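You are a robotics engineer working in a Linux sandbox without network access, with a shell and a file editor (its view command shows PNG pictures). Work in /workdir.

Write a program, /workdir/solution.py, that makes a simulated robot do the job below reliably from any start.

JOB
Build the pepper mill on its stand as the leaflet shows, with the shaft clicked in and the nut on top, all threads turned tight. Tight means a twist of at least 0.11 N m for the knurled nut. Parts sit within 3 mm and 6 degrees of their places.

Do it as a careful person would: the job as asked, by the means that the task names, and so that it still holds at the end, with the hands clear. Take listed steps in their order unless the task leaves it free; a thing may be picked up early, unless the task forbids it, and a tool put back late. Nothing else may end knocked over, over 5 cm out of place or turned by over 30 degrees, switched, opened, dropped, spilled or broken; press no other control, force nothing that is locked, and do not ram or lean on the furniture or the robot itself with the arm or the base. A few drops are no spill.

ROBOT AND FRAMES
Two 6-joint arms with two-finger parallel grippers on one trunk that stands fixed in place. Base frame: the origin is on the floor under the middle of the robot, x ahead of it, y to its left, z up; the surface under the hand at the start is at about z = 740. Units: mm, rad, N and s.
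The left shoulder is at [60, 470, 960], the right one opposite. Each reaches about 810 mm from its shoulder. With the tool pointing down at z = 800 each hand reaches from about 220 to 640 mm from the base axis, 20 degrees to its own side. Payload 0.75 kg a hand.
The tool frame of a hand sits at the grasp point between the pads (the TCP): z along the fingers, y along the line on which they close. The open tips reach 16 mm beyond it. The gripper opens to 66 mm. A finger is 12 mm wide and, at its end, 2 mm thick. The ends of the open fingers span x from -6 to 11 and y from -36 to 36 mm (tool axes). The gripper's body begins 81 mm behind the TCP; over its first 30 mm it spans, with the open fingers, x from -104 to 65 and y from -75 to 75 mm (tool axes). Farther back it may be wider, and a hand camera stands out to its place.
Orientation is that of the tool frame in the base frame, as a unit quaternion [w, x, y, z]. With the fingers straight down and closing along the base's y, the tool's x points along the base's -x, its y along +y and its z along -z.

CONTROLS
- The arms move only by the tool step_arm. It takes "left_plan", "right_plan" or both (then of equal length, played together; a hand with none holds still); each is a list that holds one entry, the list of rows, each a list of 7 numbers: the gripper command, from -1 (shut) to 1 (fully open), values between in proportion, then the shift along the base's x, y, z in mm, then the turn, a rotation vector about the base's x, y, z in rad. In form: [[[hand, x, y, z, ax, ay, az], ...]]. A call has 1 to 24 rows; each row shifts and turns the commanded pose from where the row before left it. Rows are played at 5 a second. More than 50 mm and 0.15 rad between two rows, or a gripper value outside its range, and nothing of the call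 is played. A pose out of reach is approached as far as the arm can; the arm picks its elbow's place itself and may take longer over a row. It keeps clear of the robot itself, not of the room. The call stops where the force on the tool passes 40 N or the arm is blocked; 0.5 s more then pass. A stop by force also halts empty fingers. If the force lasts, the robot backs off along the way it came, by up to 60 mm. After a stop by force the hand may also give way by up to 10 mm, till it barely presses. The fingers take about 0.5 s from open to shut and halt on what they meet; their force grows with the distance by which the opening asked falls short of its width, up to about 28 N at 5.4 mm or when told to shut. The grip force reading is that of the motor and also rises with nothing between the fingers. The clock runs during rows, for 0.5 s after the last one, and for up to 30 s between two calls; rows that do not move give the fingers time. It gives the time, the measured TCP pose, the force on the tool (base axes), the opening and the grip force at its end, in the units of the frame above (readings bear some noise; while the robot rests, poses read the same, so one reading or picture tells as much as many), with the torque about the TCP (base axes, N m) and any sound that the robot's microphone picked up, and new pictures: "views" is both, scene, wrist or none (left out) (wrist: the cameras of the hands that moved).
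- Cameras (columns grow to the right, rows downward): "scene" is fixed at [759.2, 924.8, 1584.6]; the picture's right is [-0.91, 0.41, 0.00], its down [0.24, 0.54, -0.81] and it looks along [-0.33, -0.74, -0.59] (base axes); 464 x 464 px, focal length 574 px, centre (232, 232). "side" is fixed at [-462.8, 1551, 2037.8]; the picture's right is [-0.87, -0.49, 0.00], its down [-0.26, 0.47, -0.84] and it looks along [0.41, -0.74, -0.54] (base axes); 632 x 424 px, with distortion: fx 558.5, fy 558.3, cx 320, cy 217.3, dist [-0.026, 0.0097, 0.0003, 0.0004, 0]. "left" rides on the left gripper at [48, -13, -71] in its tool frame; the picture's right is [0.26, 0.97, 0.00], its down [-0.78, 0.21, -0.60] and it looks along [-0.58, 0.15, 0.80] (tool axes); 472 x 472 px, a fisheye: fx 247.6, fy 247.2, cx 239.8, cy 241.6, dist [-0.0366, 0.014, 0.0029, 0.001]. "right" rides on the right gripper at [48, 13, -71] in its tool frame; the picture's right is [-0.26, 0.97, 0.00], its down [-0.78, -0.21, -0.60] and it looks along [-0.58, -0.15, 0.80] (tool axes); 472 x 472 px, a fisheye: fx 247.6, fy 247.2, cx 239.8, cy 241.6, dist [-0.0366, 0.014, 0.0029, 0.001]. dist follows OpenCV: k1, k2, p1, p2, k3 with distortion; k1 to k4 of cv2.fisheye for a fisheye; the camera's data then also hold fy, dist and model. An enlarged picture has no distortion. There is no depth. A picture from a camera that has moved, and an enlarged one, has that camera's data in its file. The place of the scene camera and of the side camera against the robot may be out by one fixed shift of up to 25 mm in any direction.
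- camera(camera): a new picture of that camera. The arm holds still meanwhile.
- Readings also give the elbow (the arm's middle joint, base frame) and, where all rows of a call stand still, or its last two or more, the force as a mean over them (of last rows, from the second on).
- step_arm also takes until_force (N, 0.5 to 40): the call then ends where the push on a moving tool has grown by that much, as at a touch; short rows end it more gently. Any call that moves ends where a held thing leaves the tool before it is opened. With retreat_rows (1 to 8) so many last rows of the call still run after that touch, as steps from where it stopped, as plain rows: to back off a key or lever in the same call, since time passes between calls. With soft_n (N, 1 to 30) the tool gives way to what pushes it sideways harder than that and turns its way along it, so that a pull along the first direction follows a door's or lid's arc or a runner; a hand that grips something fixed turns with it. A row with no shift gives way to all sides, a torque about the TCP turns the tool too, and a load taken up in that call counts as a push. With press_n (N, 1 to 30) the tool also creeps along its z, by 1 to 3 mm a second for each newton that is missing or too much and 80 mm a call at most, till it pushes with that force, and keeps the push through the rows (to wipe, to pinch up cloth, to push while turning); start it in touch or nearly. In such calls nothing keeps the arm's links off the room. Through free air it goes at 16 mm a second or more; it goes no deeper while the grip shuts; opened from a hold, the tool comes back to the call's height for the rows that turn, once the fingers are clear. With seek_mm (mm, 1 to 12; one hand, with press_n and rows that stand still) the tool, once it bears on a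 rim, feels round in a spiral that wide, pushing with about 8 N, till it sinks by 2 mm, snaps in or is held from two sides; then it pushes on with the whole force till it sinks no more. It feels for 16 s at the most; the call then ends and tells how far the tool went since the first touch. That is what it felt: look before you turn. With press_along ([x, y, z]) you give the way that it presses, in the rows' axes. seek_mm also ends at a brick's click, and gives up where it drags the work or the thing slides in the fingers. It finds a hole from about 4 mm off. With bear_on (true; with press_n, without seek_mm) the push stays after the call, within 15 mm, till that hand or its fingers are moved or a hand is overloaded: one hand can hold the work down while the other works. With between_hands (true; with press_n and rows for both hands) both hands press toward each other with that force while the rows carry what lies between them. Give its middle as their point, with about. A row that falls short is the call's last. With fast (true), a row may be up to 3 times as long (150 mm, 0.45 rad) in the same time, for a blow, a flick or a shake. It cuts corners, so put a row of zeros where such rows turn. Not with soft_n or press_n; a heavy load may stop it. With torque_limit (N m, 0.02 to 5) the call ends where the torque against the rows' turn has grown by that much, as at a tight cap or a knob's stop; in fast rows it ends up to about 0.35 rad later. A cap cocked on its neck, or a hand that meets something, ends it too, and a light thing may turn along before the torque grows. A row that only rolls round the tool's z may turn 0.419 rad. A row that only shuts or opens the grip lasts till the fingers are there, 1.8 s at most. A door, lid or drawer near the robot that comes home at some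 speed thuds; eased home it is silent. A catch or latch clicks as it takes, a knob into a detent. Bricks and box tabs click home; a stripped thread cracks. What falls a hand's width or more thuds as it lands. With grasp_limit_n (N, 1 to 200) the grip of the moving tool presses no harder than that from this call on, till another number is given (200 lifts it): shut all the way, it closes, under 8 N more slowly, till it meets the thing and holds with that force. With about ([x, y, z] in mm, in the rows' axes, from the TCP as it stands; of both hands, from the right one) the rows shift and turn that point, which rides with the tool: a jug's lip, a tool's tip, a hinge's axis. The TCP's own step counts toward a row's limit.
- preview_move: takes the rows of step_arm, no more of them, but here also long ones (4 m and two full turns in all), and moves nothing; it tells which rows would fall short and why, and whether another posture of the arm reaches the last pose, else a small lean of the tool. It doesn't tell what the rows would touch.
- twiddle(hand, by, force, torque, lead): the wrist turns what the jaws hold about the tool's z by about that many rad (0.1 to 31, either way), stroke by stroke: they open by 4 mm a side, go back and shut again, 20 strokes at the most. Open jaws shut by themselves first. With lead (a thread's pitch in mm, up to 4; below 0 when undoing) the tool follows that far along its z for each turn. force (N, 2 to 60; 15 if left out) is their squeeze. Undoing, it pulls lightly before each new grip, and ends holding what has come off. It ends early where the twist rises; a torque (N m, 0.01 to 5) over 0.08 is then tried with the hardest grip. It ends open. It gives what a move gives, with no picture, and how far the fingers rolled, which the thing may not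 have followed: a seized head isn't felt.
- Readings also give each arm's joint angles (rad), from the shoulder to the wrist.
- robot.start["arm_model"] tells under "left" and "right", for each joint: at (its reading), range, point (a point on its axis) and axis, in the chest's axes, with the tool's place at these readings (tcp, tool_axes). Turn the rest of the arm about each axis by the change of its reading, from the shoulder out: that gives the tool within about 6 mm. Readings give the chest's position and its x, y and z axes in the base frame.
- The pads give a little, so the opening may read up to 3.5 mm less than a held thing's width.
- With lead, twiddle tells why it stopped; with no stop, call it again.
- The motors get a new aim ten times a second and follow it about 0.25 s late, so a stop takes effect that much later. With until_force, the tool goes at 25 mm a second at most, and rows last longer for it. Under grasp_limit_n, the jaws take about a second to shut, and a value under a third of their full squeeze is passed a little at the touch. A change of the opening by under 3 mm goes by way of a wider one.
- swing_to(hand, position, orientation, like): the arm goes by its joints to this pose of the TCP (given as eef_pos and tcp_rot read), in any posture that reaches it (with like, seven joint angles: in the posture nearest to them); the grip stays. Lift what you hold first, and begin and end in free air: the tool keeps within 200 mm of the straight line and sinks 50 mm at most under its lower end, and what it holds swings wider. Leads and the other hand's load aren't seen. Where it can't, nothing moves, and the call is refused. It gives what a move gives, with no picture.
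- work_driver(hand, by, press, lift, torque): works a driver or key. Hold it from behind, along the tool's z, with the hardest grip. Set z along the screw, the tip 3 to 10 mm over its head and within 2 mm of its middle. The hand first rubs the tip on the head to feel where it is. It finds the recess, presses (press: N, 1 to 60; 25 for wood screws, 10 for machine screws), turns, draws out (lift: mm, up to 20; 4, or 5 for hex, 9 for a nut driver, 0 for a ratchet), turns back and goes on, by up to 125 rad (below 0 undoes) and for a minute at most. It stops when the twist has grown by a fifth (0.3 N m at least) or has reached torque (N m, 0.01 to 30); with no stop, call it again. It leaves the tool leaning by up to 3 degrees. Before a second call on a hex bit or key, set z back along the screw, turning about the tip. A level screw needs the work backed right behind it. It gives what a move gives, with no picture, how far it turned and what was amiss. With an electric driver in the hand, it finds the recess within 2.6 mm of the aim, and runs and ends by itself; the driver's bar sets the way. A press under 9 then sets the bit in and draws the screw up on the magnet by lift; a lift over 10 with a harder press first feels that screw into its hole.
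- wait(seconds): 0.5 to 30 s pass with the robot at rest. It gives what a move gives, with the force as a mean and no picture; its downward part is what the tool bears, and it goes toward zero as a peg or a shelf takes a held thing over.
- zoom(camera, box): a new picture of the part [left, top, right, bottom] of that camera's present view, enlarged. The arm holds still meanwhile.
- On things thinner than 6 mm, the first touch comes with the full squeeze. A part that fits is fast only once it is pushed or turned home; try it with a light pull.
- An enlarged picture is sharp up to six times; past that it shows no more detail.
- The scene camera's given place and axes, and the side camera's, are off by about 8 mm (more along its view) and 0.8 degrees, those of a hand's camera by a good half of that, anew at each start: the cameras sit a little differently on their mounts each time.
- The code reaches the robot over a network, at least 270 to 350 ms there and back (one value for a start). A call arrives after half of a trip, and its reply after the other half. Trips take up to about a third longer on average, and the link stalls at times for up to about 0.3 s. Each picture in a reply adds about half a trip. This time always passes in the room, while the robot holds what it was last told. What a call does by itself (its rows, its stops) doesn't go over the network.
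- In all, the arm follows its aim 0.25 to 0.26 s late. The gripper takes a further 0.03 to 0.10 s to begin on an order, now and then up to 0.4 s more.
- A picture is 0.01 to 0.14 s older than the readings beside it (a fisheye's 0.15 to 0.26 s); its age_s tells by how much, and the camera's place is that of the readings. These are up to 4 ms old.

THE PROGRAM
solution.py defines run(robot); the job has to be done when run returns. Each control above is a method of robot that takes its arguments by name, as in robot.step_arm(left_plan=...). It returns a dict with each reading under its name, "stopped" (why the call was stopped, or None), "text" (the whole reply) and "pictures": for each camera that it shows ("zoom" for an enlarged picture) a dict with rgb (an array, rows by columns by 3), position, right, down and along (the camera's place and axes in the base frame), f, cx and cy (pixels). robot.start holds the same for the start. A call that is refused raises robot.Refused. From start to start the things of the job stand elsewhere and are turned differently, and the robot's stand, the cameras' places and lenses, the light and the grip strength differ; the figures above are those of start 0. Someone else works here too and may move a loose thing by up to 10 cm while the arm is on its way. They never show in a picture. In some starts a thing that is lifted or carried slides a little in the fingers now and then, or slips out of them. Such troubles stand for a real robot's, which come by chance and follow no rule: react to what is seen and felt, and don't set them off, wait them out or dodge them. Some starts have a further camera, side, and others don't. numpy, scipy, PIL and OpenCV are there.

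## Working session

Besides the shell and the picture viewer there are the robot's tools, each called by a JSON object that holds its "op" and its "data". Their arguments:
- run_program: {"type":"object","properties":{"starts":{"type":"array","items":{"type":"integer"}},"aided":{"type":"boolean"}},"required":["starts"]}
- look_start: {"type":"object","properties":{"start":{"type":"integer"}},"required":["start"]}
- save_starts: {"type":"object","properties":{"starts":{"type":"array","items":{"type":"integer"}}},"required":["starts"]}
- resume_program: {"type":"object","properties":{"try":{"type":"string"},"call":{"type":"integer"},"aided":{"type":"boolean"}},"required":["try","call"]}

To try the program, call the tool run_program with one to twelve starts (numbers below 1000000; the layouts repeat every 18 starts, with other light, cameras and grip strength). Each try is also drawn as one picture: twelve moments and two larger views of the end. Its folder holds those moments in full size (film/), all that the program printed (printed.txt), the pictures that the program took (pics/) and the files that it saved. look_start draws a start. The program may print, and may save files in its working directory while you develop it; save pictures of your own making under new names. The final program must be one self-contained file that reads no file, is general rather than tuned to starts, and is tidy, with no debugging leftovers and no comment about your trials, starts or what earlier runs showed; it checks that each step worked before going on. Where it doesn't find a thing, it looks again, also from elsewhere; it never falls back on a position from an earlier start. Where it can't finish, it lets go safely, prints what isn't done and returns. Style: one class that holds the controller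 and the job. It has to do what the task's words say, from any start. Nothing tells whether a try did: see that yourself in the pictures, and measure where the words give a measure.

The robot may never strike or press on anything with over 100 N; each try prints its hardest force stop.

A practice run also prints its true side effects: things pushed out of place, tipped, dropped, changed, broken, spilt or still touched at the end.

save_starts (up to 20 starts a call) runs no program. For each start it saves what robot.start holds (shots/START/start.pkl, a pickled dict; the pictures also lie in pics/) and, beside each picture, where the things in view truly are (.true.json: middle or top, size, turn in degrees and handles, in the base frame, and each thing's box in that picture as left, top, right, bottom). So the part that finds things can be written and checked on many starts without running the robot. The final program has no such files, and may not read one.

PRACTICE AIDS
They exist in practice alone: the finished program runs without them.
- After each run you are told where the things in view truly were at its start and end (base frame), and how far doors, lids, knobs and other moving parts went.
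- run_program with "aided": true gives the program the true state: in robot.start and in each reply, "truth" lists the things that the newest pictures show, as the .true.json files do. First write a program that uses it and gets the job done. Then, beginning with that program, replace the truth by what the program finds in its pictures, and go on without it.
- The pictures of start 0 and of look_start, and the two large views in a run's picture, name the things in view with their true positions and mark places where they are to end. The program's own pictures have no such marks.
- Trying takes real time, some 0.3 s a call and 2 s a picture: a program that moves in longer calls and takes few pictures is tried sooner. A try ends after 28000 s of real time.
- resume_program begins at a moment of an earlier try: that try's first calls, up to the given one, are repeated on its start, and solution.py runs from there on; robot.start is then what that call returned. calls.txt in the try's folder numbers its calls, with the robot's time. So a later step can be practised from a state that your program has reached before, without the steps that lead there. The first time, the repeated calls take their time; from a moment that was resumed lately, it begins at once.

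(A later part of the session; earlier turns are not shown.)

```bash
cd /workdir; cat src/d_parts.py src/f_plan.py src/b_cal.py
```

```text
# ------------------------------------------------------------------ the parts

TABLE = 740.0
BOARD = 10.0
STAND = 22.0
SOCKET = [16.7, 5, 20.8, 5, 20.8, 0]
ROD = 5.2


def spigot(z):
    return [20.3, z, 20.3, z + 4, 19.3, z + 5, 16.7, z + 5]


SHAPES = {
    "stand": solid([0, 0, 89, 0, 89, 22, 0, 22], [square(15.2, 22), square(138.5, 22, 108.5)], (0, 1, 2), True),
    "shaft": solid([0, 0, 7, 0, 7, 10, 26, 10, 26, 14, 9, 14, 6.5, 28, 2.6, 28, 2.6, 205, 2.5, 205, 2.5, 219,
                    1.6, 220, 0, 220],
                   [[(x, y, z), (x, y, z + 35)] for x, y, _ in square(ROD, 0)[:4] for z in range(30, 205, 35)]
                   + [square(ROD, 205)], (1, 6, 7, 8)),
    "ring": solid([9.5, 0.9, 12, 0, 13.5, 0, 16, 0.9, 16, 13.1, 13.5, 14, 12, 14, 9.5, 13.1]),
    "spring": solid([4.5, 0.5, 5.9, 0.5, 5.9, 20.3, 4.5, 20.3]),
    "foot": solid([16.7, 0, 27.8, 0, 28.2, 4, 28.2, 25, 27.4, 32, 25.7, 35, 23.7, 36] + spigot(36)),
    "band": solid(SOCKET + [26, 0, 27.3, 2.5, 27.8, 7, 27.3, 11, 25.8, 13.6] + spigot(14)),
    "waist": solid(SOCKET + [26.6, 0, 23.4, 10, 22.3, 22.5, 23.1, 35, 25.7, 45] + spigot(45)),
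    "window": solid(SOCKET + [26.8, 0, 26.8, 24, 20.3, 24, 20.3, 29, 16.7, 29], clear=True),
    "shoulder": solid(SOCKET + [26.7, 0, 27.7, 5, 28.1, 10, 27.5, 18, 25.4, 26, 23.2, 29, 21.3, 30, 17.7, 30,
                                16.7, 29]),
    "bush": solid([4.1, 0, 15.6, 0, 15.6, 8, 19.5, 8, 19.5, 15.3, 18, 16, 4.1, 16]),
    "plate": solid([2.8, 0, 13, 0, 13, 3, 7, 3, 7, 11.6, 5.5, 12, 2.8, 12], [square(5.7, 12), square(5.7, 0)], (6,)),
    "head": solid([4, 5, 14, 5, 14, 0, 20, 0, 24.3, 4.5, 26.9, 12, 27.9, 19, 27.2, 27.5, 24.6, 34, 20.4, 40,
                   14, 44.3, 9, 46, 4, 46]),
    "nut": solid([2.7, 1.2, 3.8, 0, 7, 0, 7, 3.8, 10.8, 3.8, 10.8, 12.8, 10, 13.2, 9, 16.2, 4.6, 17.6, 0, 18,
                  0, 12, 2.7, 12]),
}
# The order of the leaflet, and how high each part sits on the shaft (the shaft: on the stand).
SEATS = {"shaft": 12, "ring": 14, "spring": 28, "foot": 14, "band": 50, "waist": 64, "window": 109,
         "shoulder": 133, "bush": 155, "plate": 171, "head": 163, "nut": 209}
# The parts that fit the shaft closely, and how far over their base the bore begins.
BORES = {"spring": 0, "bush": 0, "plate": 0, "head": 12}
TIP = solid([0, 185, 2.6, 185, 2.6, 205, 2.5, 205, 2.5, 219, 1.6, 220, 0, 220],
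            [[(x, y, 185), (x, y, 205)] for x, y, _ in square(ROD, 0)[:4]] + [square(ROD, 205)], (0, 1, 2))
HOLE = solid([0, 0, 11, 0, 11, 22, 0, 22], [square(15.2, 22)], (0, 1, 2), True)
# The window's upper half: through the lower one, the edges of the waist show.
WINDOW_TOP = solid([16.7, 10, 26.8, 10, 26.8, 24, 20.3, 24, 20.3, 29, 16.7, 29], plain=(0,), clear=True)
COIL_PITCH = 2.95
# The turns of a lying spring seem so much higher than they are.
COIL_RISE = 4.0
THREAD_PITCH = 0.8
# How high over its seat the nut rests on the start of the thread.
THREAD_START = 4.5
# The shaft as it blocks the view.
SCREEN = solid([0, 8, 27, 8, 27, 16, 10, 16, 5.5, 32, 5.5, 222, 0, 222])
BOARD_EDGES = solid([0, 0, 175, 0, 175, BOARD, 0, BOARD], [square(300, BOARD, 180)], (0, 1, 2), True)
BLOCK_EDGES = solid([0, 0, 40, 0, 40, 12, 0, 12], [square(56, 12), square(15.2, 12)], (0, 1, 2), True)
# What stands on the works board: place, half width and height.
BOARD_FITTINGS = ((103, 43, 28, 12), (104, -42, 2, 12), (-94, -48, 3, 12))

# Brightness, redness and blueness of each part against the table, and how widely they vary.
COLOURS = {
    "stand": (-0.27, -0.19, 0.25, 1), "shaft": (-0.05, -0.15, 0.18, 2), "ring": (0.22, -0.135, 0.16, 1),
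    "spring": (-0.2, -0.1, 0.14, 1.2), "foot": (-0.52, 0.06, 0.03, 1.2), "band": (0.27, -0.04, -0.04, 1),
    "waist": (-0.55, 0.38, -0.2, 1.2), "window": (0.33, -0.07, 0.115, 1), "shoulder": (-0.45, 0.19, 0.28, 1.3),
    "bush": (-0.7, -0.155, 0.2, 1), "plate": (-0.15, 0.09, -0.72, 1.2), "head": (-0.2, 0.38, -0.2, 1),
    "nut": (0.0, -0.14, 0.18, 1.2)}
# The edge score of a good match, from afar and from near by.
GOOD_SCORES = {
    "stand": (0.5, 0.38), "shaft": (0.38, 0.38), "ring": (0.49, 0.38), "spring": (0.36, 0.25), "foot": (0.33, 0.34),
    "band": (0.36, 0.33), "waist": (0.34, 0.31), "window": (0.19, 0.22), "shoulder": (0.36, 0.3), "bush": (0.5, 0.33),
    "plate": (0.4, 0.33), "head": (0.39, 0.29), "nut": (0.39, 0.25)}

# The least match from near by for which a part counts as found.
LEAST_MATCH = {"stand": 0.55, "shaft": 0.55, "nut": 0.35, "window": 0.22}
# The tilts at which some parts rest on two of their rims.
RIM_TILTS = {"plate": [124], "nut": [45], "bush": [64]}

SEARCH_ORDER = ("ring", "bush", "plate", "shoulder", "head", "waist", "band", "foot", "stand", "shaft", "window",
                "nut", "spring")
# The score of a sighting that was measured from near by.
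MEASURED = 2.0


# ------------------------------------------------------------------ grips and clearance

PAD_MIDDLE = np.array([2.5, 0.0, 6.0])
# Width where the pads take each part, the height of that place, and how far the tips may reach past it.
GRIPS = {"shaft": (ROD, 0, 0), "ring": (32, 9, 7), "spring": (12, 13, 11), "foot": (56.4, 22, 13),
         "band": (55.6, 7, 5), "waist": (48, 22, 14), "window": (53.6, 16, 12), "shoulder": (56.2, 10, 8),
         "bush": (39, 14, 5), "plate": (13.8, 9, 5), "head": (56, 18, 12), "nut": (21.8, 9, 7)}
LEANS = (0, 12, 24, 34, 40, 42, 44, 46, 54, 62, 70, 80, 90, 100, 112, 124, 136, 146, 158, 170)
KEYED = ("shaft", "plate")
HOVER = 70.0
# Turning the nut: the turn of one row, the opening, the tips' height over its base, and that of a hand clear of it.
NUT_STEP, NUT_OPENING, NUT_BITE, NUT_HOVER = np.radians(7.5), 35.0, 4.0, 26.0


def opening_for(name):
    return {"shaft": 24.0, "spring": 23.0}.get(name, min(2 * SHAPES[name].radius + 16, MAX_OPENING))


def backed_off(tools, distance, tall):
    """The hand on its way to a grip: above it, or behind it where something tall stands there."""
    way = -UP if tall else unit(tools[..., 2, :3] * [1, 0, 1])
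    out = tools.copy()
    out[..., :3, 3] += distance * (tools[..., :3, :3] @ way[..., None])[..., 0]
    return out


def hand_spheres(opening):
    """Rows of (x, y, z in the tool's frame, radius, doubt) that cover the hand."""
    share = np.array([0, 0.05, 0.11, 0.19, 0.3, 0.45, 0.6, 0.8, 1])[:, None, None]
    finger = FINGER[:4] * (1 - share) + FINGER[4:] * share + [0, opening / 2 + 1, 0]
    finger = np.vstack([finger.reshape(-1, 3), (finger[:, 1] + finger[:, 3]) / 2])
    rail = [(x, y, -95, 16) for x in (-12, 14) for y in np.linspace(-60, 60, 5)]
    lens = [(x, y, z, 0) for x, z in ((54, -66), (65, -81), (50, -96)) for y in np.linspace(-28, 28, 9)]
    housing = [(x, y, z, 0) for x, z in ((-104, -96), (-111, -117), (-84, -102), (-65, -109), (-72, -140))
               for y in (-22, 0, 22)]
    wrist = [(0, 0, z, 42) for z in (-135, -165, -200)]
    return np.array([(x, side * y, z, 0, 1.5 - z / 33) for x, y, z in finger for side in (1, -1)]
                    + [(*sphere, 3.0) for sphere in rail + lens + housing + wrist])


def part_spheres(name, frame):
    """The same for a part at this pose in the tool's frame."""
    shape = SHAPES[name]
    r, z = shape.outline.T
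    rims = revolved(r[r > 0.8 * shape.radius, None], z[r > 0.8 * shape.radius, None], RING[::8]).reshape(-1, 3)
    points = apply(frame, np.vstack([rims, revolved(0, np.linspace(0, shape.height, 12), 0)]))
    return np.hstack([points, np.tile([3.0, 2.0], (len(points), 1))])


def part_obstacles(name, frame):
    shape = SHAPES[name]
    if name == "stand":
        return [box(frame, 70, 55, 2, shape.height)]
    if name == "shaft":
        return [box(frame, 0, 0, 3.7, shape.height), box(frame, 0, 0, 11, 30), box(frame @ shift(z=10), 0, 0, 28, 4)]
    r, z = shape.outline.T
    return [box(frame, 0, 0, shape.radius + 2, z[r > 0.85 * shape.radius].max()),
            box(frame, 0, 0, 0.8 * shape.radius, shape.height)]


def from_body(points):
    """How far points lie from the robot's own deck, its mast and the feet of its arms."""
    x, y, z = np.moveaxis(points, -1, 0)
    deck = np.hypot(np.maximum(x - 184, 0), np.maximum(z - 848, 0))
    feet = np.hypot(np.maximum(np.hypot(x - 60, np.abs(y) - 470) - 120, 0), np.maximum(z - 990, 0))
    return np.minimum(np.minimum(deck, feet), np.hypot(x + 50, y) - 100)


def grips_on(name, final):
    """The ways to hold a part, before turning about its axis: (cost, the tool's pose in the part's frame).

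    For the final move the shaft is best held low and steeply, so that it can be pressed home.
    """
    _, height, bite = GRIPS[name]
    ways = []
    for lean in sorted({sign * lean for lean in LEANS for sign in (1, -1)}):
        along, across = np.cos(np.radians(lean)), max(abs(np.sin(np.radians(lean))), 0.01)
        # Rows of: cost, a height on the part's axis, and how far the tips reach past that point.
        if name == "shaft":
            places = [((z / 30 + (abs(lean) - 42) / 16) * (1 + 2 * final) + 0.5 * (10.5 - depth), z, depth)
                      for z in range(47, 104 if final else 132, 14) for depth in (10.5, 6)[:2 - final]
                      if 42 <= abs(lean) <= (80 if final else 100)]
        else:
            deep = min(bite + 2.5, 10.5)
            to_corner = deep * abs(along) + 5.5 * across
            places = [(30 * (1 - share) ** 2, height + (to_corner - share * bite) * np.clip(1.5 * along, -1, 1), deep)
                      for share in (1, 0.8, 0.6)]
            depth = (SHAPES[name].radius - 1.4 - 7.5 * abs(along)) / across
            if across > 0.6 and depth < deep:
                other = (height + 4, depth) if name == "spring" else (height, depth - 2.5)
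                places += [(6 - depth / 2, height, depth), (7 - depth / 2, *other)]
        for cost, z, depth in places:
            ways.append((cost + (6 if final else 2) * (lean < 0),
                         shift(z=z) @ hand_turn(0, lean) @ shift(-PAD_MIDDLE[0], 0, depth - FINGER[0, 2])))
    return ways


def nut_grip(lean):
    """The tool's pose on the nut for turning it, leant by so many degrees."""
    return shift(z=NUT_BITE) @ hand_turn(0, lean) @ shift(4 * np.clip(lean / 35, -1, 1) - 3.6, 0, -16.3)


def posture_cost(q):
    """How awkward these joint angles are; infinite where the arm cannot take them."""
    with np.errstate(invalid="ignore"):
        room = np.minimum(q - JOINT_LOW, JOINT_HIGH - q)
        cost = (np.exp((0.3 - room) / 0.1).sum(-1) * 0.3 + 3 * np.exp((0.55 - q[..., 2]) / 0.15)
                + 3 * np.exp((0.3 - np.abs(q[..., 4])) / 0.12) + 0.25 * q[..., 3] ** 2)
        return np.where(within_range(q) & (q[..., 2] > 0.42) & (np.abs(q[..., 4]) > 0.2), cost, np.inf)


# ------------------------------------------------------------------ self-calibration

# An arm's errors: six joint zeros, the bend of five joints under load, the camera's mount.
ERROR_SPREAD = np.r_[np.radians([1, 1, 1, 3, 3, 3]), np.radians([0.05, 0.05, 0.1, 0.1, 0.1]),
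                     4, 4, 4, np.radians([0.5, 0.5, 0.5])]


def true_joints(hand, q, errors):
    return q + errors[:6] + loads(hand, q) * np.r_[0, errors[6:11]]


def true_camera(view, errors):
    """Where a hand's camera was for this view, given the errors of its arm."""
    hand, q = view["hand"], view["q"]
    tool = forward(hand, true_joints(hand, q, errors))
    return tool @ nudged(inverse(forward(hand, q)) @ view["read"], errors[11:])


def feature_tracks(views):
    """Rows of (view, point, ray in the camera's axes) for spots that several views show."""
    sift, matcher = cv2.SIFT_create(900, contrastThreshold=0.012), cv2.BFMatcher()
    rays, marks = [], []
    for view in views:
        spots, mark = sift.detectAndCompute(cv2.cvtColor(view["rgb"], cv2.COLOR_RGB2GRAY), view["free"])
        rays.append(bearings(view, np.array([s.pt for s in spots]) - 0.25))
        marks.append(np.sqrt(mark / mark.sum(1, keepdims=True)))
    group = {}

    def root(key):
        while group.setdefault(key, key) != key:
            key = group[key]
        return key

    for i, j in itertools.combinations(range(len(views)), 2):
        first, second = views[i]["read"], views[j]["read"]
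        pairs = np.array([(a.queryIdx, a.trainIdx) for a, b in matcher.knnMatch(marks[i], marks[j], 2)
                          if a.distance < 0.8 * b.distance], int).reshape(-1, 2)
        a, b = rays[i][pairs[:, 0]], rays[j][pairs[:, 1]]
        normal = unit(np.cross(second[:3, 3] - first[:3, 3], a @ first[:3, :3].T))
        near = np.abs((normal * (b @ second[:3, :3].T)).sum(1)) < 0.2
        if near.sum() < 14:
            continue
        a, b = a[near], b[near]
        good = cv2.findEssentialMat(a[:, :2] / a[:, 2:], b[:, :2] / b[:, 2:], np.eye(3),
                                    cv2.USAC_DEFAULT, 0.999, 0.003)[1]
        if good is not None and good.sum() >= 12:
            for u, v in pairs[near][good[:, 0] > 0]:
                group[root((i, u))] = root((j, v))
    tracks = {}
    for key in list(group):
        tracks.setdefault(root(key), []).append(key)
    tracks = [t for t in tracks.values() if len({i for i, _ in t}) == len(t)]
    return np.array([(i, n, *rays[i][u]) for n, t in enumerate(tracks) for i, u in t]).reshape(-1, 5)


def adjust_arms(views, tracks):
    """Both arms' errors, by bundle adjustment."""
    seen, point = tracks[:, 0].astype(int), tracks[:, 1].astype(int)
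    size, count = len(ERROR_SPREAD), point.max() + 1
    spread = np.tile(ERROR_SPREAD, 2)
    errors = np.zeros(2 * size)

    def per_point(values):
        total = np.zeros((count,) + values.shape[1:])
        np.add.at(total, point, values)
        return total

    weight = np.ones(len(tracks))
    for tolerance in (0.05, 0.03, 0.02, 0.012, 0.008, 0.005, 0.004, 0.003, 0.002, 0.002, 0.002):
        frames, slopes = np.zeros((len(views), 4, 4)), np.zeros((len(views), 6, 2 * size))
        for n, view in enumerate(views):
            own = HANDS.index(view["hand"]) * size + np.arange(size)
            frames[n] = true_camera(view, errors[own])
            for k, change in zip(own, np.diag(ERROR_SPREAD) * 0.01):
                slopes[n, :, k] = gap(frames[n], true_camera(view, errors[own] + change)) * 100
        eyes = frames[seen, :3, 3]
        rays = np.einsum("nij,nj->ni", frames[seen, :3, :3], tracks[:, 2:])
        across = np.eye(3) - rays[:, :, None] * rays[:, None, :]
        reach = np.full(len(tracks), 500.0)
        for _ in range(3):
            pull = across * (weight / reach ** 2 + 1e-14)[:, None, None]
            points = np.linalg.solve(per_point(pull) + 1e-16 * np.eye(3), per_point(pull @ eyes[:, :, None]))[..., 0]
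            reach = np.maximum(np.linalg.norm(points[point] - eyes, axis=1), 100)
            miss = unit(points[point] - eyes) - rays
            weight = 1 / (1 + (miss ** 2).sum(1) / tolerance ** 2) ** 2
        by_point = across / reach[:, None, None]
        by_error = -by_point @ slopes[seen, :3] + skew(rays) @ slopes[seen, 3:]
        trust = (weight / max(tolerance, 0.003) ** 2)[:, None, None]
        own = np.linalg.inv(per_point(by_point @ by_point * trust) + 1e-8 * np.eye(3))
        mixed = per_point(by_point @ by_error * trust)
        reduced = by_error - by_point @ (own @ mixed)[point]
        reduced, rest = [(x * np.sqrt(trust)).reshape(len(tracks) * 3, -1) for x in (reduced, miss[:, :, None])]
        normal = reduced.T @ reduced + np.eye(2 * size)
        errors -= spread * np.linalg.solve(normal, reduced.T @ rest[:, 0] + errors / spread)
    return dict(zip(HANDS, errors.reshape(2, size)))
```

```bash
cd /workdir; cat src/a_geo.py; cat dev/devrun.py dev/full.py dev/mk dev/ed.py
```

```text
"""Builds the pepper mill with two soft arms and their hand cameras.

Lengths are in mm. A pose is a 4 x 4 matrix in the base frame.
"""
import contextlib
import itertools
import re
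from types import SimpleNamespace

import cv2
import numpy as np
from scipy import ndimage
from scipy.optimize import linear_sum_assignment
from scipy.spatial import ConvexHull
from scipy.spatial.transform import Rotation

HANDS = ("left", "right")
OTHER = {"left": "right", "right": "left"}
SIDE = {"left": -1.0, "right": 1.0}
UP = np.array([0.0, 0.0, 1.0])

cv2.setNumThreads(1)

# ------------------------------------------------------------------ geometry


def unit(v):
    v = np.asarray(v, float)
    return v / (np.linalg.norm(v, axis=-1, keepdims=True) + 1e-12)


def pose(place=(0, 0, 0), turn=(0, 0, 0)):
    """The pose with this place and this rotation vector."""
    out = np.eye(4)
    out[:3, :3] = cv2.Rodrigues(np.array(turn, float))[0]
    out[:3, 3] = place
    return out


def turn_of(frame):
    return Rotation.from_matrix(frame[..., :3, :3]).as_rotvec()


def spin(axis, angle):
    """Turns about a coordinate axis, one for each angle."""
    angle = np.asarray(angle, float)
    out = np.zeros(angle.shape + (4, 4)) + np.eye(4)
    i, j = (axis + 1) % 3, (axis + 2) % 3
    out[..., i, i] = out[..., j, j] = np.cos(angle)
    out[..., j, i] = np.sin(angle)
    out[..., i, j] = -np.sin(angle)
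    return out


def shift(x=0.0, y=0.0, z=0.0):
    out = np.eye(4)
    out[:3, 3] = x, y, z
    return out


def inverse(frame):
    return np.linalg.inv(frame)


def apply(frame, points):
    return np.asarray(points, float) @ np.swapaxes(frame[..., :3, :3], -1, -2) + (
        frame[..., None, :3, 3] if frame.ndim > 2 else frame[:3, 3])


def nudged(frame, step):
    """The frame shifted by step[:3] and turned about its own origin by step[3:]."""
    out = pose(turn=step[3:]) @ frame
    out[:3, 3] = frame[:3, 3] + step[:3]
    return out


def gap(start, end):
    """The step that nudges start to end."""
    return np.r_[end[:3, 3] - start[:3, 3], turn_of(end @ inverse(start))]


def between(start, end, count):
    step = gap(start, end)
    return np.array([nudged(start, step * k / count) for k in range(1, count + 1)])


def lean_of(frame):
    return np.degrees(np.arccos(np.clip(frame[2, 2], -1, 1)))


def wrap(angle, period=2 * np.pi):
    return (angle + period / 2) % period - period / 2


def skew(v):
    return np.cross(np.eye(3), v[..., None, :])


def hand_turn(heading, lean, camera_on_top=True):
    """Fingers down, then leant by so many degrees toward the heading (rad)."""
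    down = spin(2, heading) @ spin(1, np.pi - np.radians(lean))
    return down @ spin(2, np.pi) if camera_on_top else down


# ------------------------------------------------------------------ the arms

UPPER_ARM = np.array([59.55, 0.0, 300.0])
FOREARM = 300.0
HAND_LENGTH = 199.7
JOINT_LOW = np.array([-3.054, -1.815, 0.035, -3.054, -1.832, -3.054])
JOINT_HIGH = np.array([3.054, 1.221, 3.106, 3.054, 2.199, 3.054])
MAX_OPENING = 66.0


def shoulder_of(hand):
    return np.array([60.0, -470.0 * SIDE[hand], 960.0])


def links(hand, q):
    """Frames of the upper arm, the forearm, the wrist and the tool."""
    q = np.asarray(q, float)
    side = SIDE[hand]
    upper = shift(*shoulder_of(hand)) @ spin(2, side * q[..., 0]) @ spin(1, q[..., 1])
    fore = upper @ shift(*UPPER_ARM) @ spin(1, q[..., 2])
    wrist = fore @ shift(z=FOREARM) @ spin(2, side * q[..., 3]) @ spin(1, q[..., 4])
    return upper, fore, wrist, wrist @ spin(2, side * q[..., 5]) @ shift(z=HAND_LENGTH)


def forward(hand, q):
    return links(hand, q)[3]


def solve_joints(hand, tool, flip):
    """Joint angles for tool poses, with the wrist bent as flip (1 or -1) says; NaN out of reach."""
    side, length = SIDE[hand], np.linalg.norm(UPPER_ARM)
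    crank = np.arctan2(UPPER_ARM[0], UPPER_ARM[2])
    wrist = tool[..., :3, 3] - tool[..., :3, 2] * HAND_LENGTH - shoulder_of(hand)
    cosine = ((wrist ** 2).sum(-1) - length ** 2 - FOREARM ** 2) / (2 * length * FOREARM)
    elbow = np.arccos(np.where(np.abs(cosine) < 1, cosine, np.nan))
    lift = np.arctan2(np.hypot(wrist[..., 0], wrist[..., 1]), wrist[..., 2])
    lift = lift - np.arctan2(FOREARM * np.sin(elbow), length + FOREARM * np.cos(elbow))
    yaw = np.arctan2(wrist[..., 1], wrist[..., 0])
    rest = spin(1, -lift - elbow) @ spin(2, -yaw) @ tool
    return np.stack([
        side * yaw, lift - crank, elbow + crank,
        side * np.arctan2(flip * rest[..., 1, 2], flip * rest[..., 0, 2]),
        flip * np.arccos(np.clip(rest[..., 2, 2], -1, 1)),
        side * np.arctan2(flip * rest[..., 2, 1], -flip * rest[..., 2, 0])], -1)


def within_range(q, margin=0.08):
    return ((q > JOINT_LOW + margin) & (q < JOINT_HIGH - margin)).all(-1)


def loads(hand, q):
    """The lever of the hand's weight about each joint, in units of 100 mm."""
    upper, fore, wrist, tool = links(hand, q)
    weight = tool[..., :3, 3] - 100 * tool[..., :3, 2] - 30 * tool[..., :3, 0]
    hinges = [(upper, 1), (fore, 1), (fore, 2), (wrist, 1), (tool, 2)]
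    levers = [np.cross(weight - f[..., :3, 3], f[..., :3, k])[..., 2] / 100 for f, k in hinges]
    return np.stack([0 * levers[0]] + levers, -1) * [1, 1, 1, SIDE[hand], 1, SIDE[hand]]


def dead_band(hand, q):
    """Middle and half width of the range in which each joint rests beside its command."""
    load = loads(hand, q)
    middle = load * [0, 4.4, 2.2, 2.0, 2.0, 2.0]
    half = np.abs(load) * [0, 3.9, 1.9, 0, 0, 0] + [2.3, 0, 0, 2.8, 4.0, 3.0]
    return middle / 1000, half / 1000


# ------------------------------------------------------------------ cameras


def camera_frame(picture):
    frame = np.eye(4)
    u, _, v = np.linalg.svd(np.stack([picture[k] for k in ("right", "down", "along")], 1))
    frame[:3, :3] = u @ v
    frame[:3, 3] = picture["position"]
    return frame


def fisheye_radius(angle, dist):
    return angle * (1 + sum(k * angle ** (2 * n + 2) for n, k in enumerate(dist)))


def project(view, points):
    """Pixels (column, row) of points in the base frame."""
    frame = view["frame"]
    local = (np.asarray(points, float) - frame[:3, 3]) @ frame[:3, :3]
    if view.get("model") == "fisheye":
        off = np.linalg.norm(local[..., :2], axis=-1, keepdims=True) + 1e-9
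        angle = np.minimum(np.arctan2(off, local[..., 2:]), 1.5)
        flat = local[..., :2] / off * fisheye_radius(angle, view["dist"])
    else:
        flat = local[..., :2] / np.maximum(local[..., 2:], 1e-3)
    return flat * [view["f"], view.get("fy", view["f"])] + [view["cx"] - 0.5, view["cy"] - 0.5]


def bearings(view, pixels):
    """Unit rays through pixels, in the camera's axes."""
    flat = np.asarray(pixels, float) - [view["cx"] - 0.5, view["cy"] - 0.5]
    flat = flat / [view["f"], view.get("fy", view["f"])]
    if view.get("model") != "fisheye":
        return unit(np.concatenate([flat, np.ones_like(flat[..., :1])], -1))
    radius = np.linalg.norm(flat, axis=-1, keepdims=True) + 1e-9
    angle = radius
    for _ in range(6):
        angle = angle * radius / fisheye_radius(angle, view["dist"])
    return np.concatenate([flat / radius * np.sin(angle), np.cos(angle)], -1)


def sample(image, pixels):
    """The image's values at pixels (an array of rows by columns by 2)."""
    return cv2.remap(image, pixels.astype(np.float32), None, cv2.INTER_LINEAR,
                     borderMode=cv2.BORDER_REPLICATE)


from lib import *
import traceback
cv2.setNumThreads(1)
LIMIT=[4800]
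def light(v): return {k:x for k,x in v.items() if isinstance(k,str) and k not in('slopes','maps','free')}
class Dev(PepperMill):
    def __init__(s,robot,ck=None):
        s.nview=0; s.truth={t['name']:t for t in robot.start.get('truth',[])}; s.out=open('log.txt','w',buffering=1); s.vf=open('views.pkl','wb'); s.t0=time.time(); s.n=0
        if ck: s.robot=robot; s.reading=robot.start; s.restore(ck)
        else: super().__init__(robot)
    def say(s,*a): print('[%d %.0fs]'%(s.n,s.reading['time_s']),*a,file=s.out)
    def call(s,control,**kw):
        if time.time()-s.t0>LIMIT[0]: s.say('TIME UP'); raise KeyboardInterrupt
        try: r=super().call(control,**kw); s.n+=1
        except RuntimeError as e: s.n+=1; s.say('REFUSED',control,e,np.round(kw.get('position',0)),np.round(kw.get('like',0),2),s.joints('left'),s.joints('right')); raise
        for t in r.get('truth',[]) or []: s.truth[t['name']]=t
        if r.get('stopped'): s.say('STOPPED',control,r['stopped'])
        if 'left_eef_pos' in r:
            extra=[l for l in r['text'].split('\n') if not l.startswith(('left_','right_','time_s','chest','left joints','right joints'))]
            if extra: s.say(control,extra)
        return r
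    def store(s,v,**kw):
        pickle.dump(dict(light(v),truth=dict(s.truth),n=s.n,**kw),s.vf); s.vf.flush(); s.nview+=1; return s.nview-1
    def look_down(s,*a):
        v=super().look_down(*a); s.store(v); return v
    def calibrate(s):
        V=super().calibrate()
        for v in V: s.store(v)
        return V
    def seen(s,tag,name,frame,views,score,extra):
        ids=[s.store(v,fit=[(name,frame)],tag=tag) for v in views]
        if np.ndim(extra): extra=(extra*[1,1,1,57.3,57.3,57.3]).round(1)
        else: extra='%.2f'%extra
        s.say(tag,s.err(name,frame) if isinstance(name,str) else '','score %.2f'%score,extra,views[0]['hand'],'v',ids)
    def dump(s):
        import resource
        s.say('real %.0f cpu %.0f mem %.0f'%(time.time()-s.t0,time.process_time(),resource.getrusage(resource.RUSAGE_SELF).ru_maxrss/1024))
    def state(s):
        return {k:v for k,v in s.__dict__.items() if k not in('robot','out','vf','nview','t0','reading')}
    def checkpoint(s,name):
        pickle.dump(s.state(),open(name+'.ck','wb')); s.say('CHECKPOINT',name,'real %.0f cpu %.0f'%(time.time()-s.t0,time.process_time()))
        if name=='ready': s.say([(n,round(g.score,2),(np.linalg.norm((apply(g.frame,[0,0,SHAPES[n].height/2])-s.T(TN[n]))[:2]).round() if TN[n] in s.truth else '')) for n,g in share_out(s.sightings).items()])
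        if name==getattr(s,'stop_at',None): raise KeyboardInterrupt
    def restore(s,path):
        s.__dict__.update(pickle.load(open(path,'rb')))
    def T(s,name): return np.array(s.truth[name]['centre'])
    def where(s,h,tag='',goal=None):
        t=s.tool(h); r=s.reading
        s.say(tag,h,t[:3,3].round(1),'' if goal is None else (gap(goal,t)*[1,1,1,57.3,57.3,57.3]).round(1),'F',r[h+'_force'],'M',r[h+'_torque'],'o',r[h+'_opening'],r[h+'_grip_force'])
    def report(s,tag,seat):
        n=s.held.name; h=s.held.hand; t=s.truth.get(TN[n]); tr=''
        if t: tr='true %s tilt %s yaw %s'%(np.array(t['centre'])-[0,0,SHAPES[n].height/2]-(np.array(s.truth['mill stand']['centre'])+[0,0,1+(0 if n=='shaft' else SEATS[n])]),t['tilt'],t['yaw'])
        s.say(tag,n,(gap(seat,s.held_pose())*[1,1,1,57.3,57.3,57.3]).round(1),'F',s.reading[h+'_force'],'o',s.reading[h+'_opening'],tr)
    def err(s,n,F=None):
        F=s.places[n] if F is None else F; t=s.truth.get(TN[n])
        if not t: return '%s at %s lean %.1f'%(n,F[:3,3].round(1),lean_of(F))
        return '%s e%s lean %.1f/%s'%(n,(apply(F,[0,0,SHAPES[n].height/2])-t['centre']).round(1),lean_of(F),t['tilt'])+(' yaw %.1f'%np.degrees(wrap(yaw_of(F)-np.radians(t['yaw']),np.pi/2)) if n in('shaft','plate','stand') and t['tilt']<45 else '')
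    def guarded(s,f):
        try: f()
        except KeyboardInterrupt: pass
        except Exception: s.say(traceback.format_exc())
        finally: s.dump()
TN={'stand':'mill stand','shaft':'mill shaft','ring':'grinding ring','spring':'mill spring','foot':'mill foot','band':'mill band','waist':'mill waist','window':'mill window','shoulder':'mill shoulder','bush':'guide bush','plate':'drive plate','head':'mill head','nut':'knurled nut'}
def loadviews(run):
    V=[]
    with open(f'/workdir/runs/{run}/views.pkl','rb') as f:
        try:
            while 1: V.append(pickle.load(f))
        except (EOFError,pickle.UnpicklingError): return V
def nut_state(s,h):
    t=s.truth.get('knurled nut'); m=s.truth.get('mill shaft'); r=s.reading
    if not t or not m: return 'o %s F %s'%(r[h+'_opening'],r[h+'_force'])
    return 'nut z %s tilt %s yaw %s shaft %s %s %s tip-nut %s o %s %s'%(t['centre'][2]-m['centre'][2]-108,t['tilt'],t['yaw'],m['centre'],m['tilt'],m['yaw'],(apply(s.tool(h),[3.6,0,16.3])-t['centre']).round(1),r[h+'_opening'],r[h+'_grip_force'])
Dev.nut_state=nut_state
import sys; sys.path.insert(0,'/workdir/dev')
from devrun import *
def run(robot):
    d=Dev(robot); d.guarded(d.build)
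#!/bin/bash
cat /workdir/src/*.py > /workdir/mill.py
def sub(f,a,b,n=1):
    s=open('/workdir/src/'+f).read(); assert s.count(a)>=1,(f,a); assert n==0 or s.count(a)==n,(f,a,s.count(a)); open('/workdir/src/'+f,'w').write(s.replace(a,b))
def cut(f,a,b,new):
    s=open('/workdir/src/'+f).read(); i=s.index(a); j=s.index(b,i) if b else len(s); open('/workdir/src/'+f,'w').write(s[:i]+new+s[j:])
```

```bash
cd /workdir; grep -h "STOPPED" runs/030_start*/log.txt | cut -c1-220 | head -30; echo; W=170 dev/lg 030_start42 "nut grip|stroke" | head -50
```

```text
[287 446s] STOPPED swing_to stopped (left hand): the held thing left the tool; the commanded pose is now the measured one
[301 464s] STOPPED swing_to stopped (left hand): the held thing left the tool; the commanded pose is now the measured one
[507 789s] STOPPED step_arm stopped in row 4 (right hand): the held thing left the tool; the commanded pose is now the measured one
[141 282s] STOPPED step_arm stopped in row 1 (right hand): the force on the tool passed its limit at 40 N (the readings are from after the stop); the commanded pose is now the measured one
[143 285s] STOPPED step_arm stopped in row 6 (right hand): the force on the tool passed its limit at 40 N (the readings are from after the stop); the commanded pose is now the measured one
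[372 654s] STOPPED step_arm stopped in row 4 (left hand): the held thing left the tool; the commanded pose is now the measured one
[397 692s] STOPPED step_arm stopped in row 1 (left hand): the held thing left the tool; the commanded pose is now the measured one
[424 740s] STOPPED step_arm stopped in row 4 (left hand): the held thing left the tool; the commanded pose is now the measured one
[716 1195s] STOPPED step_arm stopped in row 4 (right hand): the held thing left the tool; the commanded pose is now the measured one

[752 1251s] stroke plan right 9 45.99999999999997
[772 1282s] nut grip right [584.3 -27.6 983.6] [-0. -0.6 -0. 0.1 -0.2 0.1] F [-18.4, -12.5, -3.7] M [0.06, -0.29, -0.16] o 35.0 0.1
[775 1288s] stroke 0.0 [0.02 0.05] strain 0.01 nut z 4.0 tilt 0 yaw 158.0 shaft [582.0, -17.0, 862.0] 0 -96.0 tip-nut [7.8 -2.7 -4.6] o 20.8 33.3
[784 1300s] nut grip right [583.6 -27.1 984.3] [-0.7 -0.1 0.8 0.1 0. 0.3] F [-6.6, -3.9, -1.1] M [0.0, -0.15, -0.05] o 34.8 0.0
[787 1306s] stroke 0.2 [-0.05 0.01] strain 0.00 nut z 4.0 tilt 0 yaw 96.0 shaft [582.0, -17.0, 862.0] 0 -97.0 tip-nut [6.5 -2.5 0.3] o 20.5 33.6
[790 1311s] nut grip right [584.2 -26.7 982.9] [-0.1 0.3 -0.6 0.1 0.1 0.4] F [21.9, 15.2, 2.1] M [-0.24, 0.19, 0.17] o 34.5 0.0
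[793 1316s] stroke 0.3 [-0.06 -0.02] strain 0.00 nut z 4.0 tilt 0 yaw 36.0 shaft [582.0, -17.0, 862.0] 0 -97.0 tip-nut [7.9 -2.3 -4.7] o 20.8 33.2
[798 1323s] nut grip right [584.6 -27.4 984.] [0.2 -0.4 0.7 0.1 -0.3 -0.1] F [7.1, 5.7, -2.3] M [0.1, -0.23, -0.1] o 34.8 0.0
[801 1329s] stroke 0.5 [0. -0.08] strain 0.00 nut z 4.0 tilt 0 yaw -25.0 shaft [582.0, -18.0, 862.0] 0 -98.0 tip-nut [7.4 -2.6 -3.4] o 20.8 33.1
[809 1340s] nut grip right [584.7 -27.5 983.3] [0.4 -0.5 0.1 0.1 -0.1 -0.1] F [8.8, 6.2, -2.3] M [0.15, -0.2, -0.17] o 34.8 0.2
[812 1345s] stroke 0.7 [0. 0.04] strain 0.00 nut z 3.0 tilt 0 yaw -84.0 shaft [582.0, -18.0, 862.0] 0 -98.0 tip-nut [7.2 -2.2 -3.4] o 20.8 32.8
[815 1350s] nut grip right [583.8 -27.3 981.8] [-0.5 -0.3 -1.2 0.1 -0.1 -0.1] F [-18.2, -10.8, -3.9] M [0.1, -0.22, -0.19] o 34.8 0.0
[818 1356s] stroke 0.8 [-0.02 0.01] strain 0.00 nut z 3.0 tilt 0 yaw -144.0 shaft [582.0, -17.0, 862.0] 0 -98.0 tip-nut [6.9 -3. -5.1] o 20.8 33.5
[825 1365s] nut grip right [584.4 -27.1 983.9] [0.1 -0.1 1. 0. 0. -0.] F [19.1, 13.3, 0.3] M [0.05, -0.25, -0.16] o 34.8 0.1
[828 1371s] stroke 1.0 [-0.06 0.] strain 0.00 nut z 3.0 tilt 0 yaw 156.0 shaft [582.0, -17.0, 862.0] 0 -97.0 tip-nut [7.8 -2.6 -3.4] o 20.8 33.1
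[831 1376s] nut grip right [584.2 -26.5 983.6] [-0.2 0.5 0.8 0.1 0. 0.3] F [-9.7, -5.4, -1.3] M [0.01, -0.12, -0.08] o 34.8 0.1
[834 1381s] stroke 1.2 [0.02 -0.04] strain 0.00 nut z 3.0 tilt 0 yaw 95.0 shaft [581.0, -18.0, 862.0] 0 -98.0 tip-nut [8.2 -2.5 -3.3] o 20.8 32.8
[837 1387s] nut grip right [584.5 -26.7 982.5] [0.2 0.3 -0.1 0.1 0. 0.2] F [-17.4, -12.8, -4.5] M [0.15, -0.23, -0.16] o 34.8 0.1
[840 1392s] stroke 1.3 [-0.03 -0.01] strain 0.00 nut z 3.0 tilt 0 yaw 35.0 shaft [581.0, -18.0, 862.0] 0 -98.0 tip-nut [7.8 -2.1 -4.1] o 20.8 32.8
[848 1403s] nut grip right [584. -26.7 982.7] [-0.3 0.3 0.3 0.3 -0.1 0.1] F [-18.3, -11.8, -3.9] M [0.13, -0.23, -0.15] o 34.8 0.1
[851 1408s] stroke 1.5 [-0.04 -0.02] strain 0.00 nut z 3.0 tilt 0 yaw -26.0 shaft [582.0, -18.0, 862.0] 0 -98.0 tip-nut [7.8 -2.6 -3.9] o 20.8 32.7
[854 1413s] nut grip right [584.3 -27.7 982.2] [-0.1 -0.7 -0.1 -0.1 -0.1 0.4] F [-17.8, -11.2, -2.8] M [0.05, -0.23, -0.16] o 34.8 0.1
[857 1418s] stroke 1.7 [0.01 0.04] strain 0.00 nut z 3.0 tilt 0 yaw -87.0 shaft [582.0, -17.0, 862.0] 0 -98.0 tip-nut [6.7 -3.1 -4.6] o 20.5 32.7
[867 1432s] nut grip right [583.1 -27.8 981.6] [-1.3 -0.7 -0.6 0. 0.1 0.2] F [-15.3, -9.4, -1.2] M [-0.24, 0.17, 0.15] o 34.5 0.1
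[870 1437s] stroke 1.8 [-0.02 0.02] strain 0.00 nut z 3.0 tilt 0 yaw -148.0 shaft [582.0, -17.0, 862.0] 0 -98.0 tip-nut [7.9 -2.9 -4.9] o 20.5 33.2
[875 1444s] nut grip right [584.1 -27.6 981.9] [-0.2 -0.5 -0.1 -0.3 -0.2 -0.] F [-12.5, -8.2, -1.2] M [-0.16, 0.28, 0.16] o 35.5 0.0
[878 1450s] stroke 2.0 [0.01 0.02] strain 0.00 nut z 2.0 tilt 1 yaw 150.0 shaft [583.0, -18.0, 863.0] 1 -97.0 tip-nut [7.7 -2.1 -4.1] o 20.5 33.1
[881 1455s] nut grip right [584.1 -26.2 982.3] [-0.3 0.8 0.3 0.2 0.4 0.3] F [-18.5, -11.8, -2.9] M [0.09, -0.28, -0.16] o 35.5 0.1
[884 1460s] stroke 2.2 [0. 0.01] strain 0.00 nut z 2.0 tilt 0 yaw 88.0 shaft [582.0, -17.0, 863.0] 0 -98.0 tip-nut [8.8 -1.9 -4.7] o 20.5 33.6
[894 1474s] nut grip right [583.9 -27.7 976.6] [-0.4 -0.6 -5.2 -0.2 0.3 -0.1] F [2.2, 0.3, 3.1] M [0.05, 0.09, 0.04] o 35.5 0.1
[897 1479s] stroke 2.3 [0.02 -0.02] strain 0.00 nut z 2.0 tilt 0 yaw 28.0 shaft [581.0, -17.0, 863.0] 0 -98.0 tip-nut [7.2 -3.1 -10.5] o 20.5 33.1
[904 1489s] nut grip right [585. -27.6 982.4] [0.7 -0.5 0.7 0.2 0.1 0.2] F [11.1, 9.1, -2.5] M [0.09, -0.21, -0.1] o 35.5 0.0
[907 1494s] stroke 2.5 [0.01 -0.04] strain 0.00 nut z 2.0 tilt 1 yaw -33.0 shaft [583.0, -18.0, 863.0] 1 -97.0 tip-nut [7. -2.6 -3.4] o 20.5 33.1
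[914 1504s] nut grip right [584.2 -26.8 981.7] [-0.1 0.2 0.2 0.1 -0. 0.2] F [20.1, 13.5, 1.6] M [-0.23, 0.22, 0.15] o 35.5 0.1
[917 1509s] stroke 2.7 [0.02 0.01] strain 0.00 nut z 2.0 tilt 0 yaw -93.0 shaft [582.0, -18.0, 863.0] 0 -98.0 tip-nut [8.1 -2.8 -5.1] o 20.5 32.6
[927 1522s] nut grip right [585.2 -26.7 984.6] [0.8 0.3 3.2 0.3 -0.2 -0.1] F [16.8, 10.7, 3.0] M [-0.18, 0.11, 0.08] o 35.5 0.1
[930 1527s] stroke 2.8 [0.01 0.09] strain 0.04 nut z 2.0 tilt 0 yaw -153.0 shaft [582.0, -17.0, 862.0] 0 -98.0 tip-nut [7.7 -2.4 -2.6] o 20.5 32.9
[940 1541s] nut grip right [584.7 -29. 976.6] [0.3 -1.9 -4.7 -0.3 0.5 -0.2] F [1.8, 0.7, -6.0] M [0.07, -0.13, -0.08] o 35.5 0.2
[943 1546s] stroke 3.0 [-0.01 -0.02] strain 0.00 nut z 2.0 tilt 1 yaw 145.0 shaft [583.0, -17.0, 862.0] 1 -97.0 tip-nut [6.4 -3.4 -7.5] o 20.5 32.9
[946 1551s] nut grip right [583.7 -26.9 981.8] [-0.7 0.1 0.6 0. 0.3 0.5] F [11.2, 9.7, -0.4] M [0.08, -0.28, -0.14] o 35.5 0.0
[949 1557s] stroke 3.2 [0.02 -0.03] strain 0.00 nut z 2.0 tilt 0 yaw 84.0 shaft [583.0, -17.0, 862.0] 0 -97.0 tip-nut [8. -2.1 -4.7] o 20.5 33.5
[954 1564s] nut grip right [583.9 -27.7 980.7] [-0.5 -0.7 -0.3 -0. -0. 0.] F [15.7, 10.4, 0.1] M [-0.05, -0.01, 0.01] o 35.5 0.0
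[957 1570s] stroke 3.3 [-0.02 0.] strain 0.00 nut z 1.0 tilt 0 yaw 24.0 shaft [582.0, -17.0, 862.0] 0 -98.0 tip-nut [7. -3.1 -4.1] o 20.5 32.9
[963 1578s] nut grip right [583.8 -26.9 980.2] [-0.6 0.2 -0.7 -0.2 -0.1 -0.1] F [-17.7, -13.1, -3.2] M [0.16, -0.09, -0.06] o 35.5 0.1
[966 1584s] stroke 3.5 [-0.01 -0.01] strain 0.00 nut z 1.0 tilt 0 yaw -36.0 shaft [582.0, -17.0, 862.0] 0 -98.0 tip-nut [8.2 -2.9 -4.7] o 20.5 32.9
[973 1593s] nut grip right [583.5 -27. 981.2] [-0.9 -0. 0.4 -0.1 0.2 -0.] F [13.8, 8.4, -0.8] M [-0.16, 0.01, 0.07] o 35.5 0.1
[976 1598s] stroke 3.7 [0.03 -0.02] strain 0.00 nut z 1.0 tilt 0 yaw -97.0 shaft [582.0, -18.0, 863.0] 0 -98.0 tip-nut [7.3 -3. -3.1] o 20.5 33.1
[980 1605s] nut grip right [584.7 -27.2 981.8] [0.4 -0.2 1.2 -0.3 -0.4 0.2] F [-15.2, -9.3, -2.6] M [0.12, -0.2, -0.08] o 35.5 0.0
[983 1610s] stroke 3.8 [0.03 -0.01] strain 0.00 nut z 1.0 tilt 0 yaw -157.0 shaft [582.0, -17.0, 863.0] 0 -98.0 tip-nut [7.8 -2.4 -3.8] o 20.5 32.8
[986 1616s] nut grip right [584.5 -27.8 980.2] [0.2 -0.8 -0.3 0.1 -0. -0.2] F [21.7, 14.6, 1.8] M [-0.2, 0.26, 0.13] o 35.5 0.1
```

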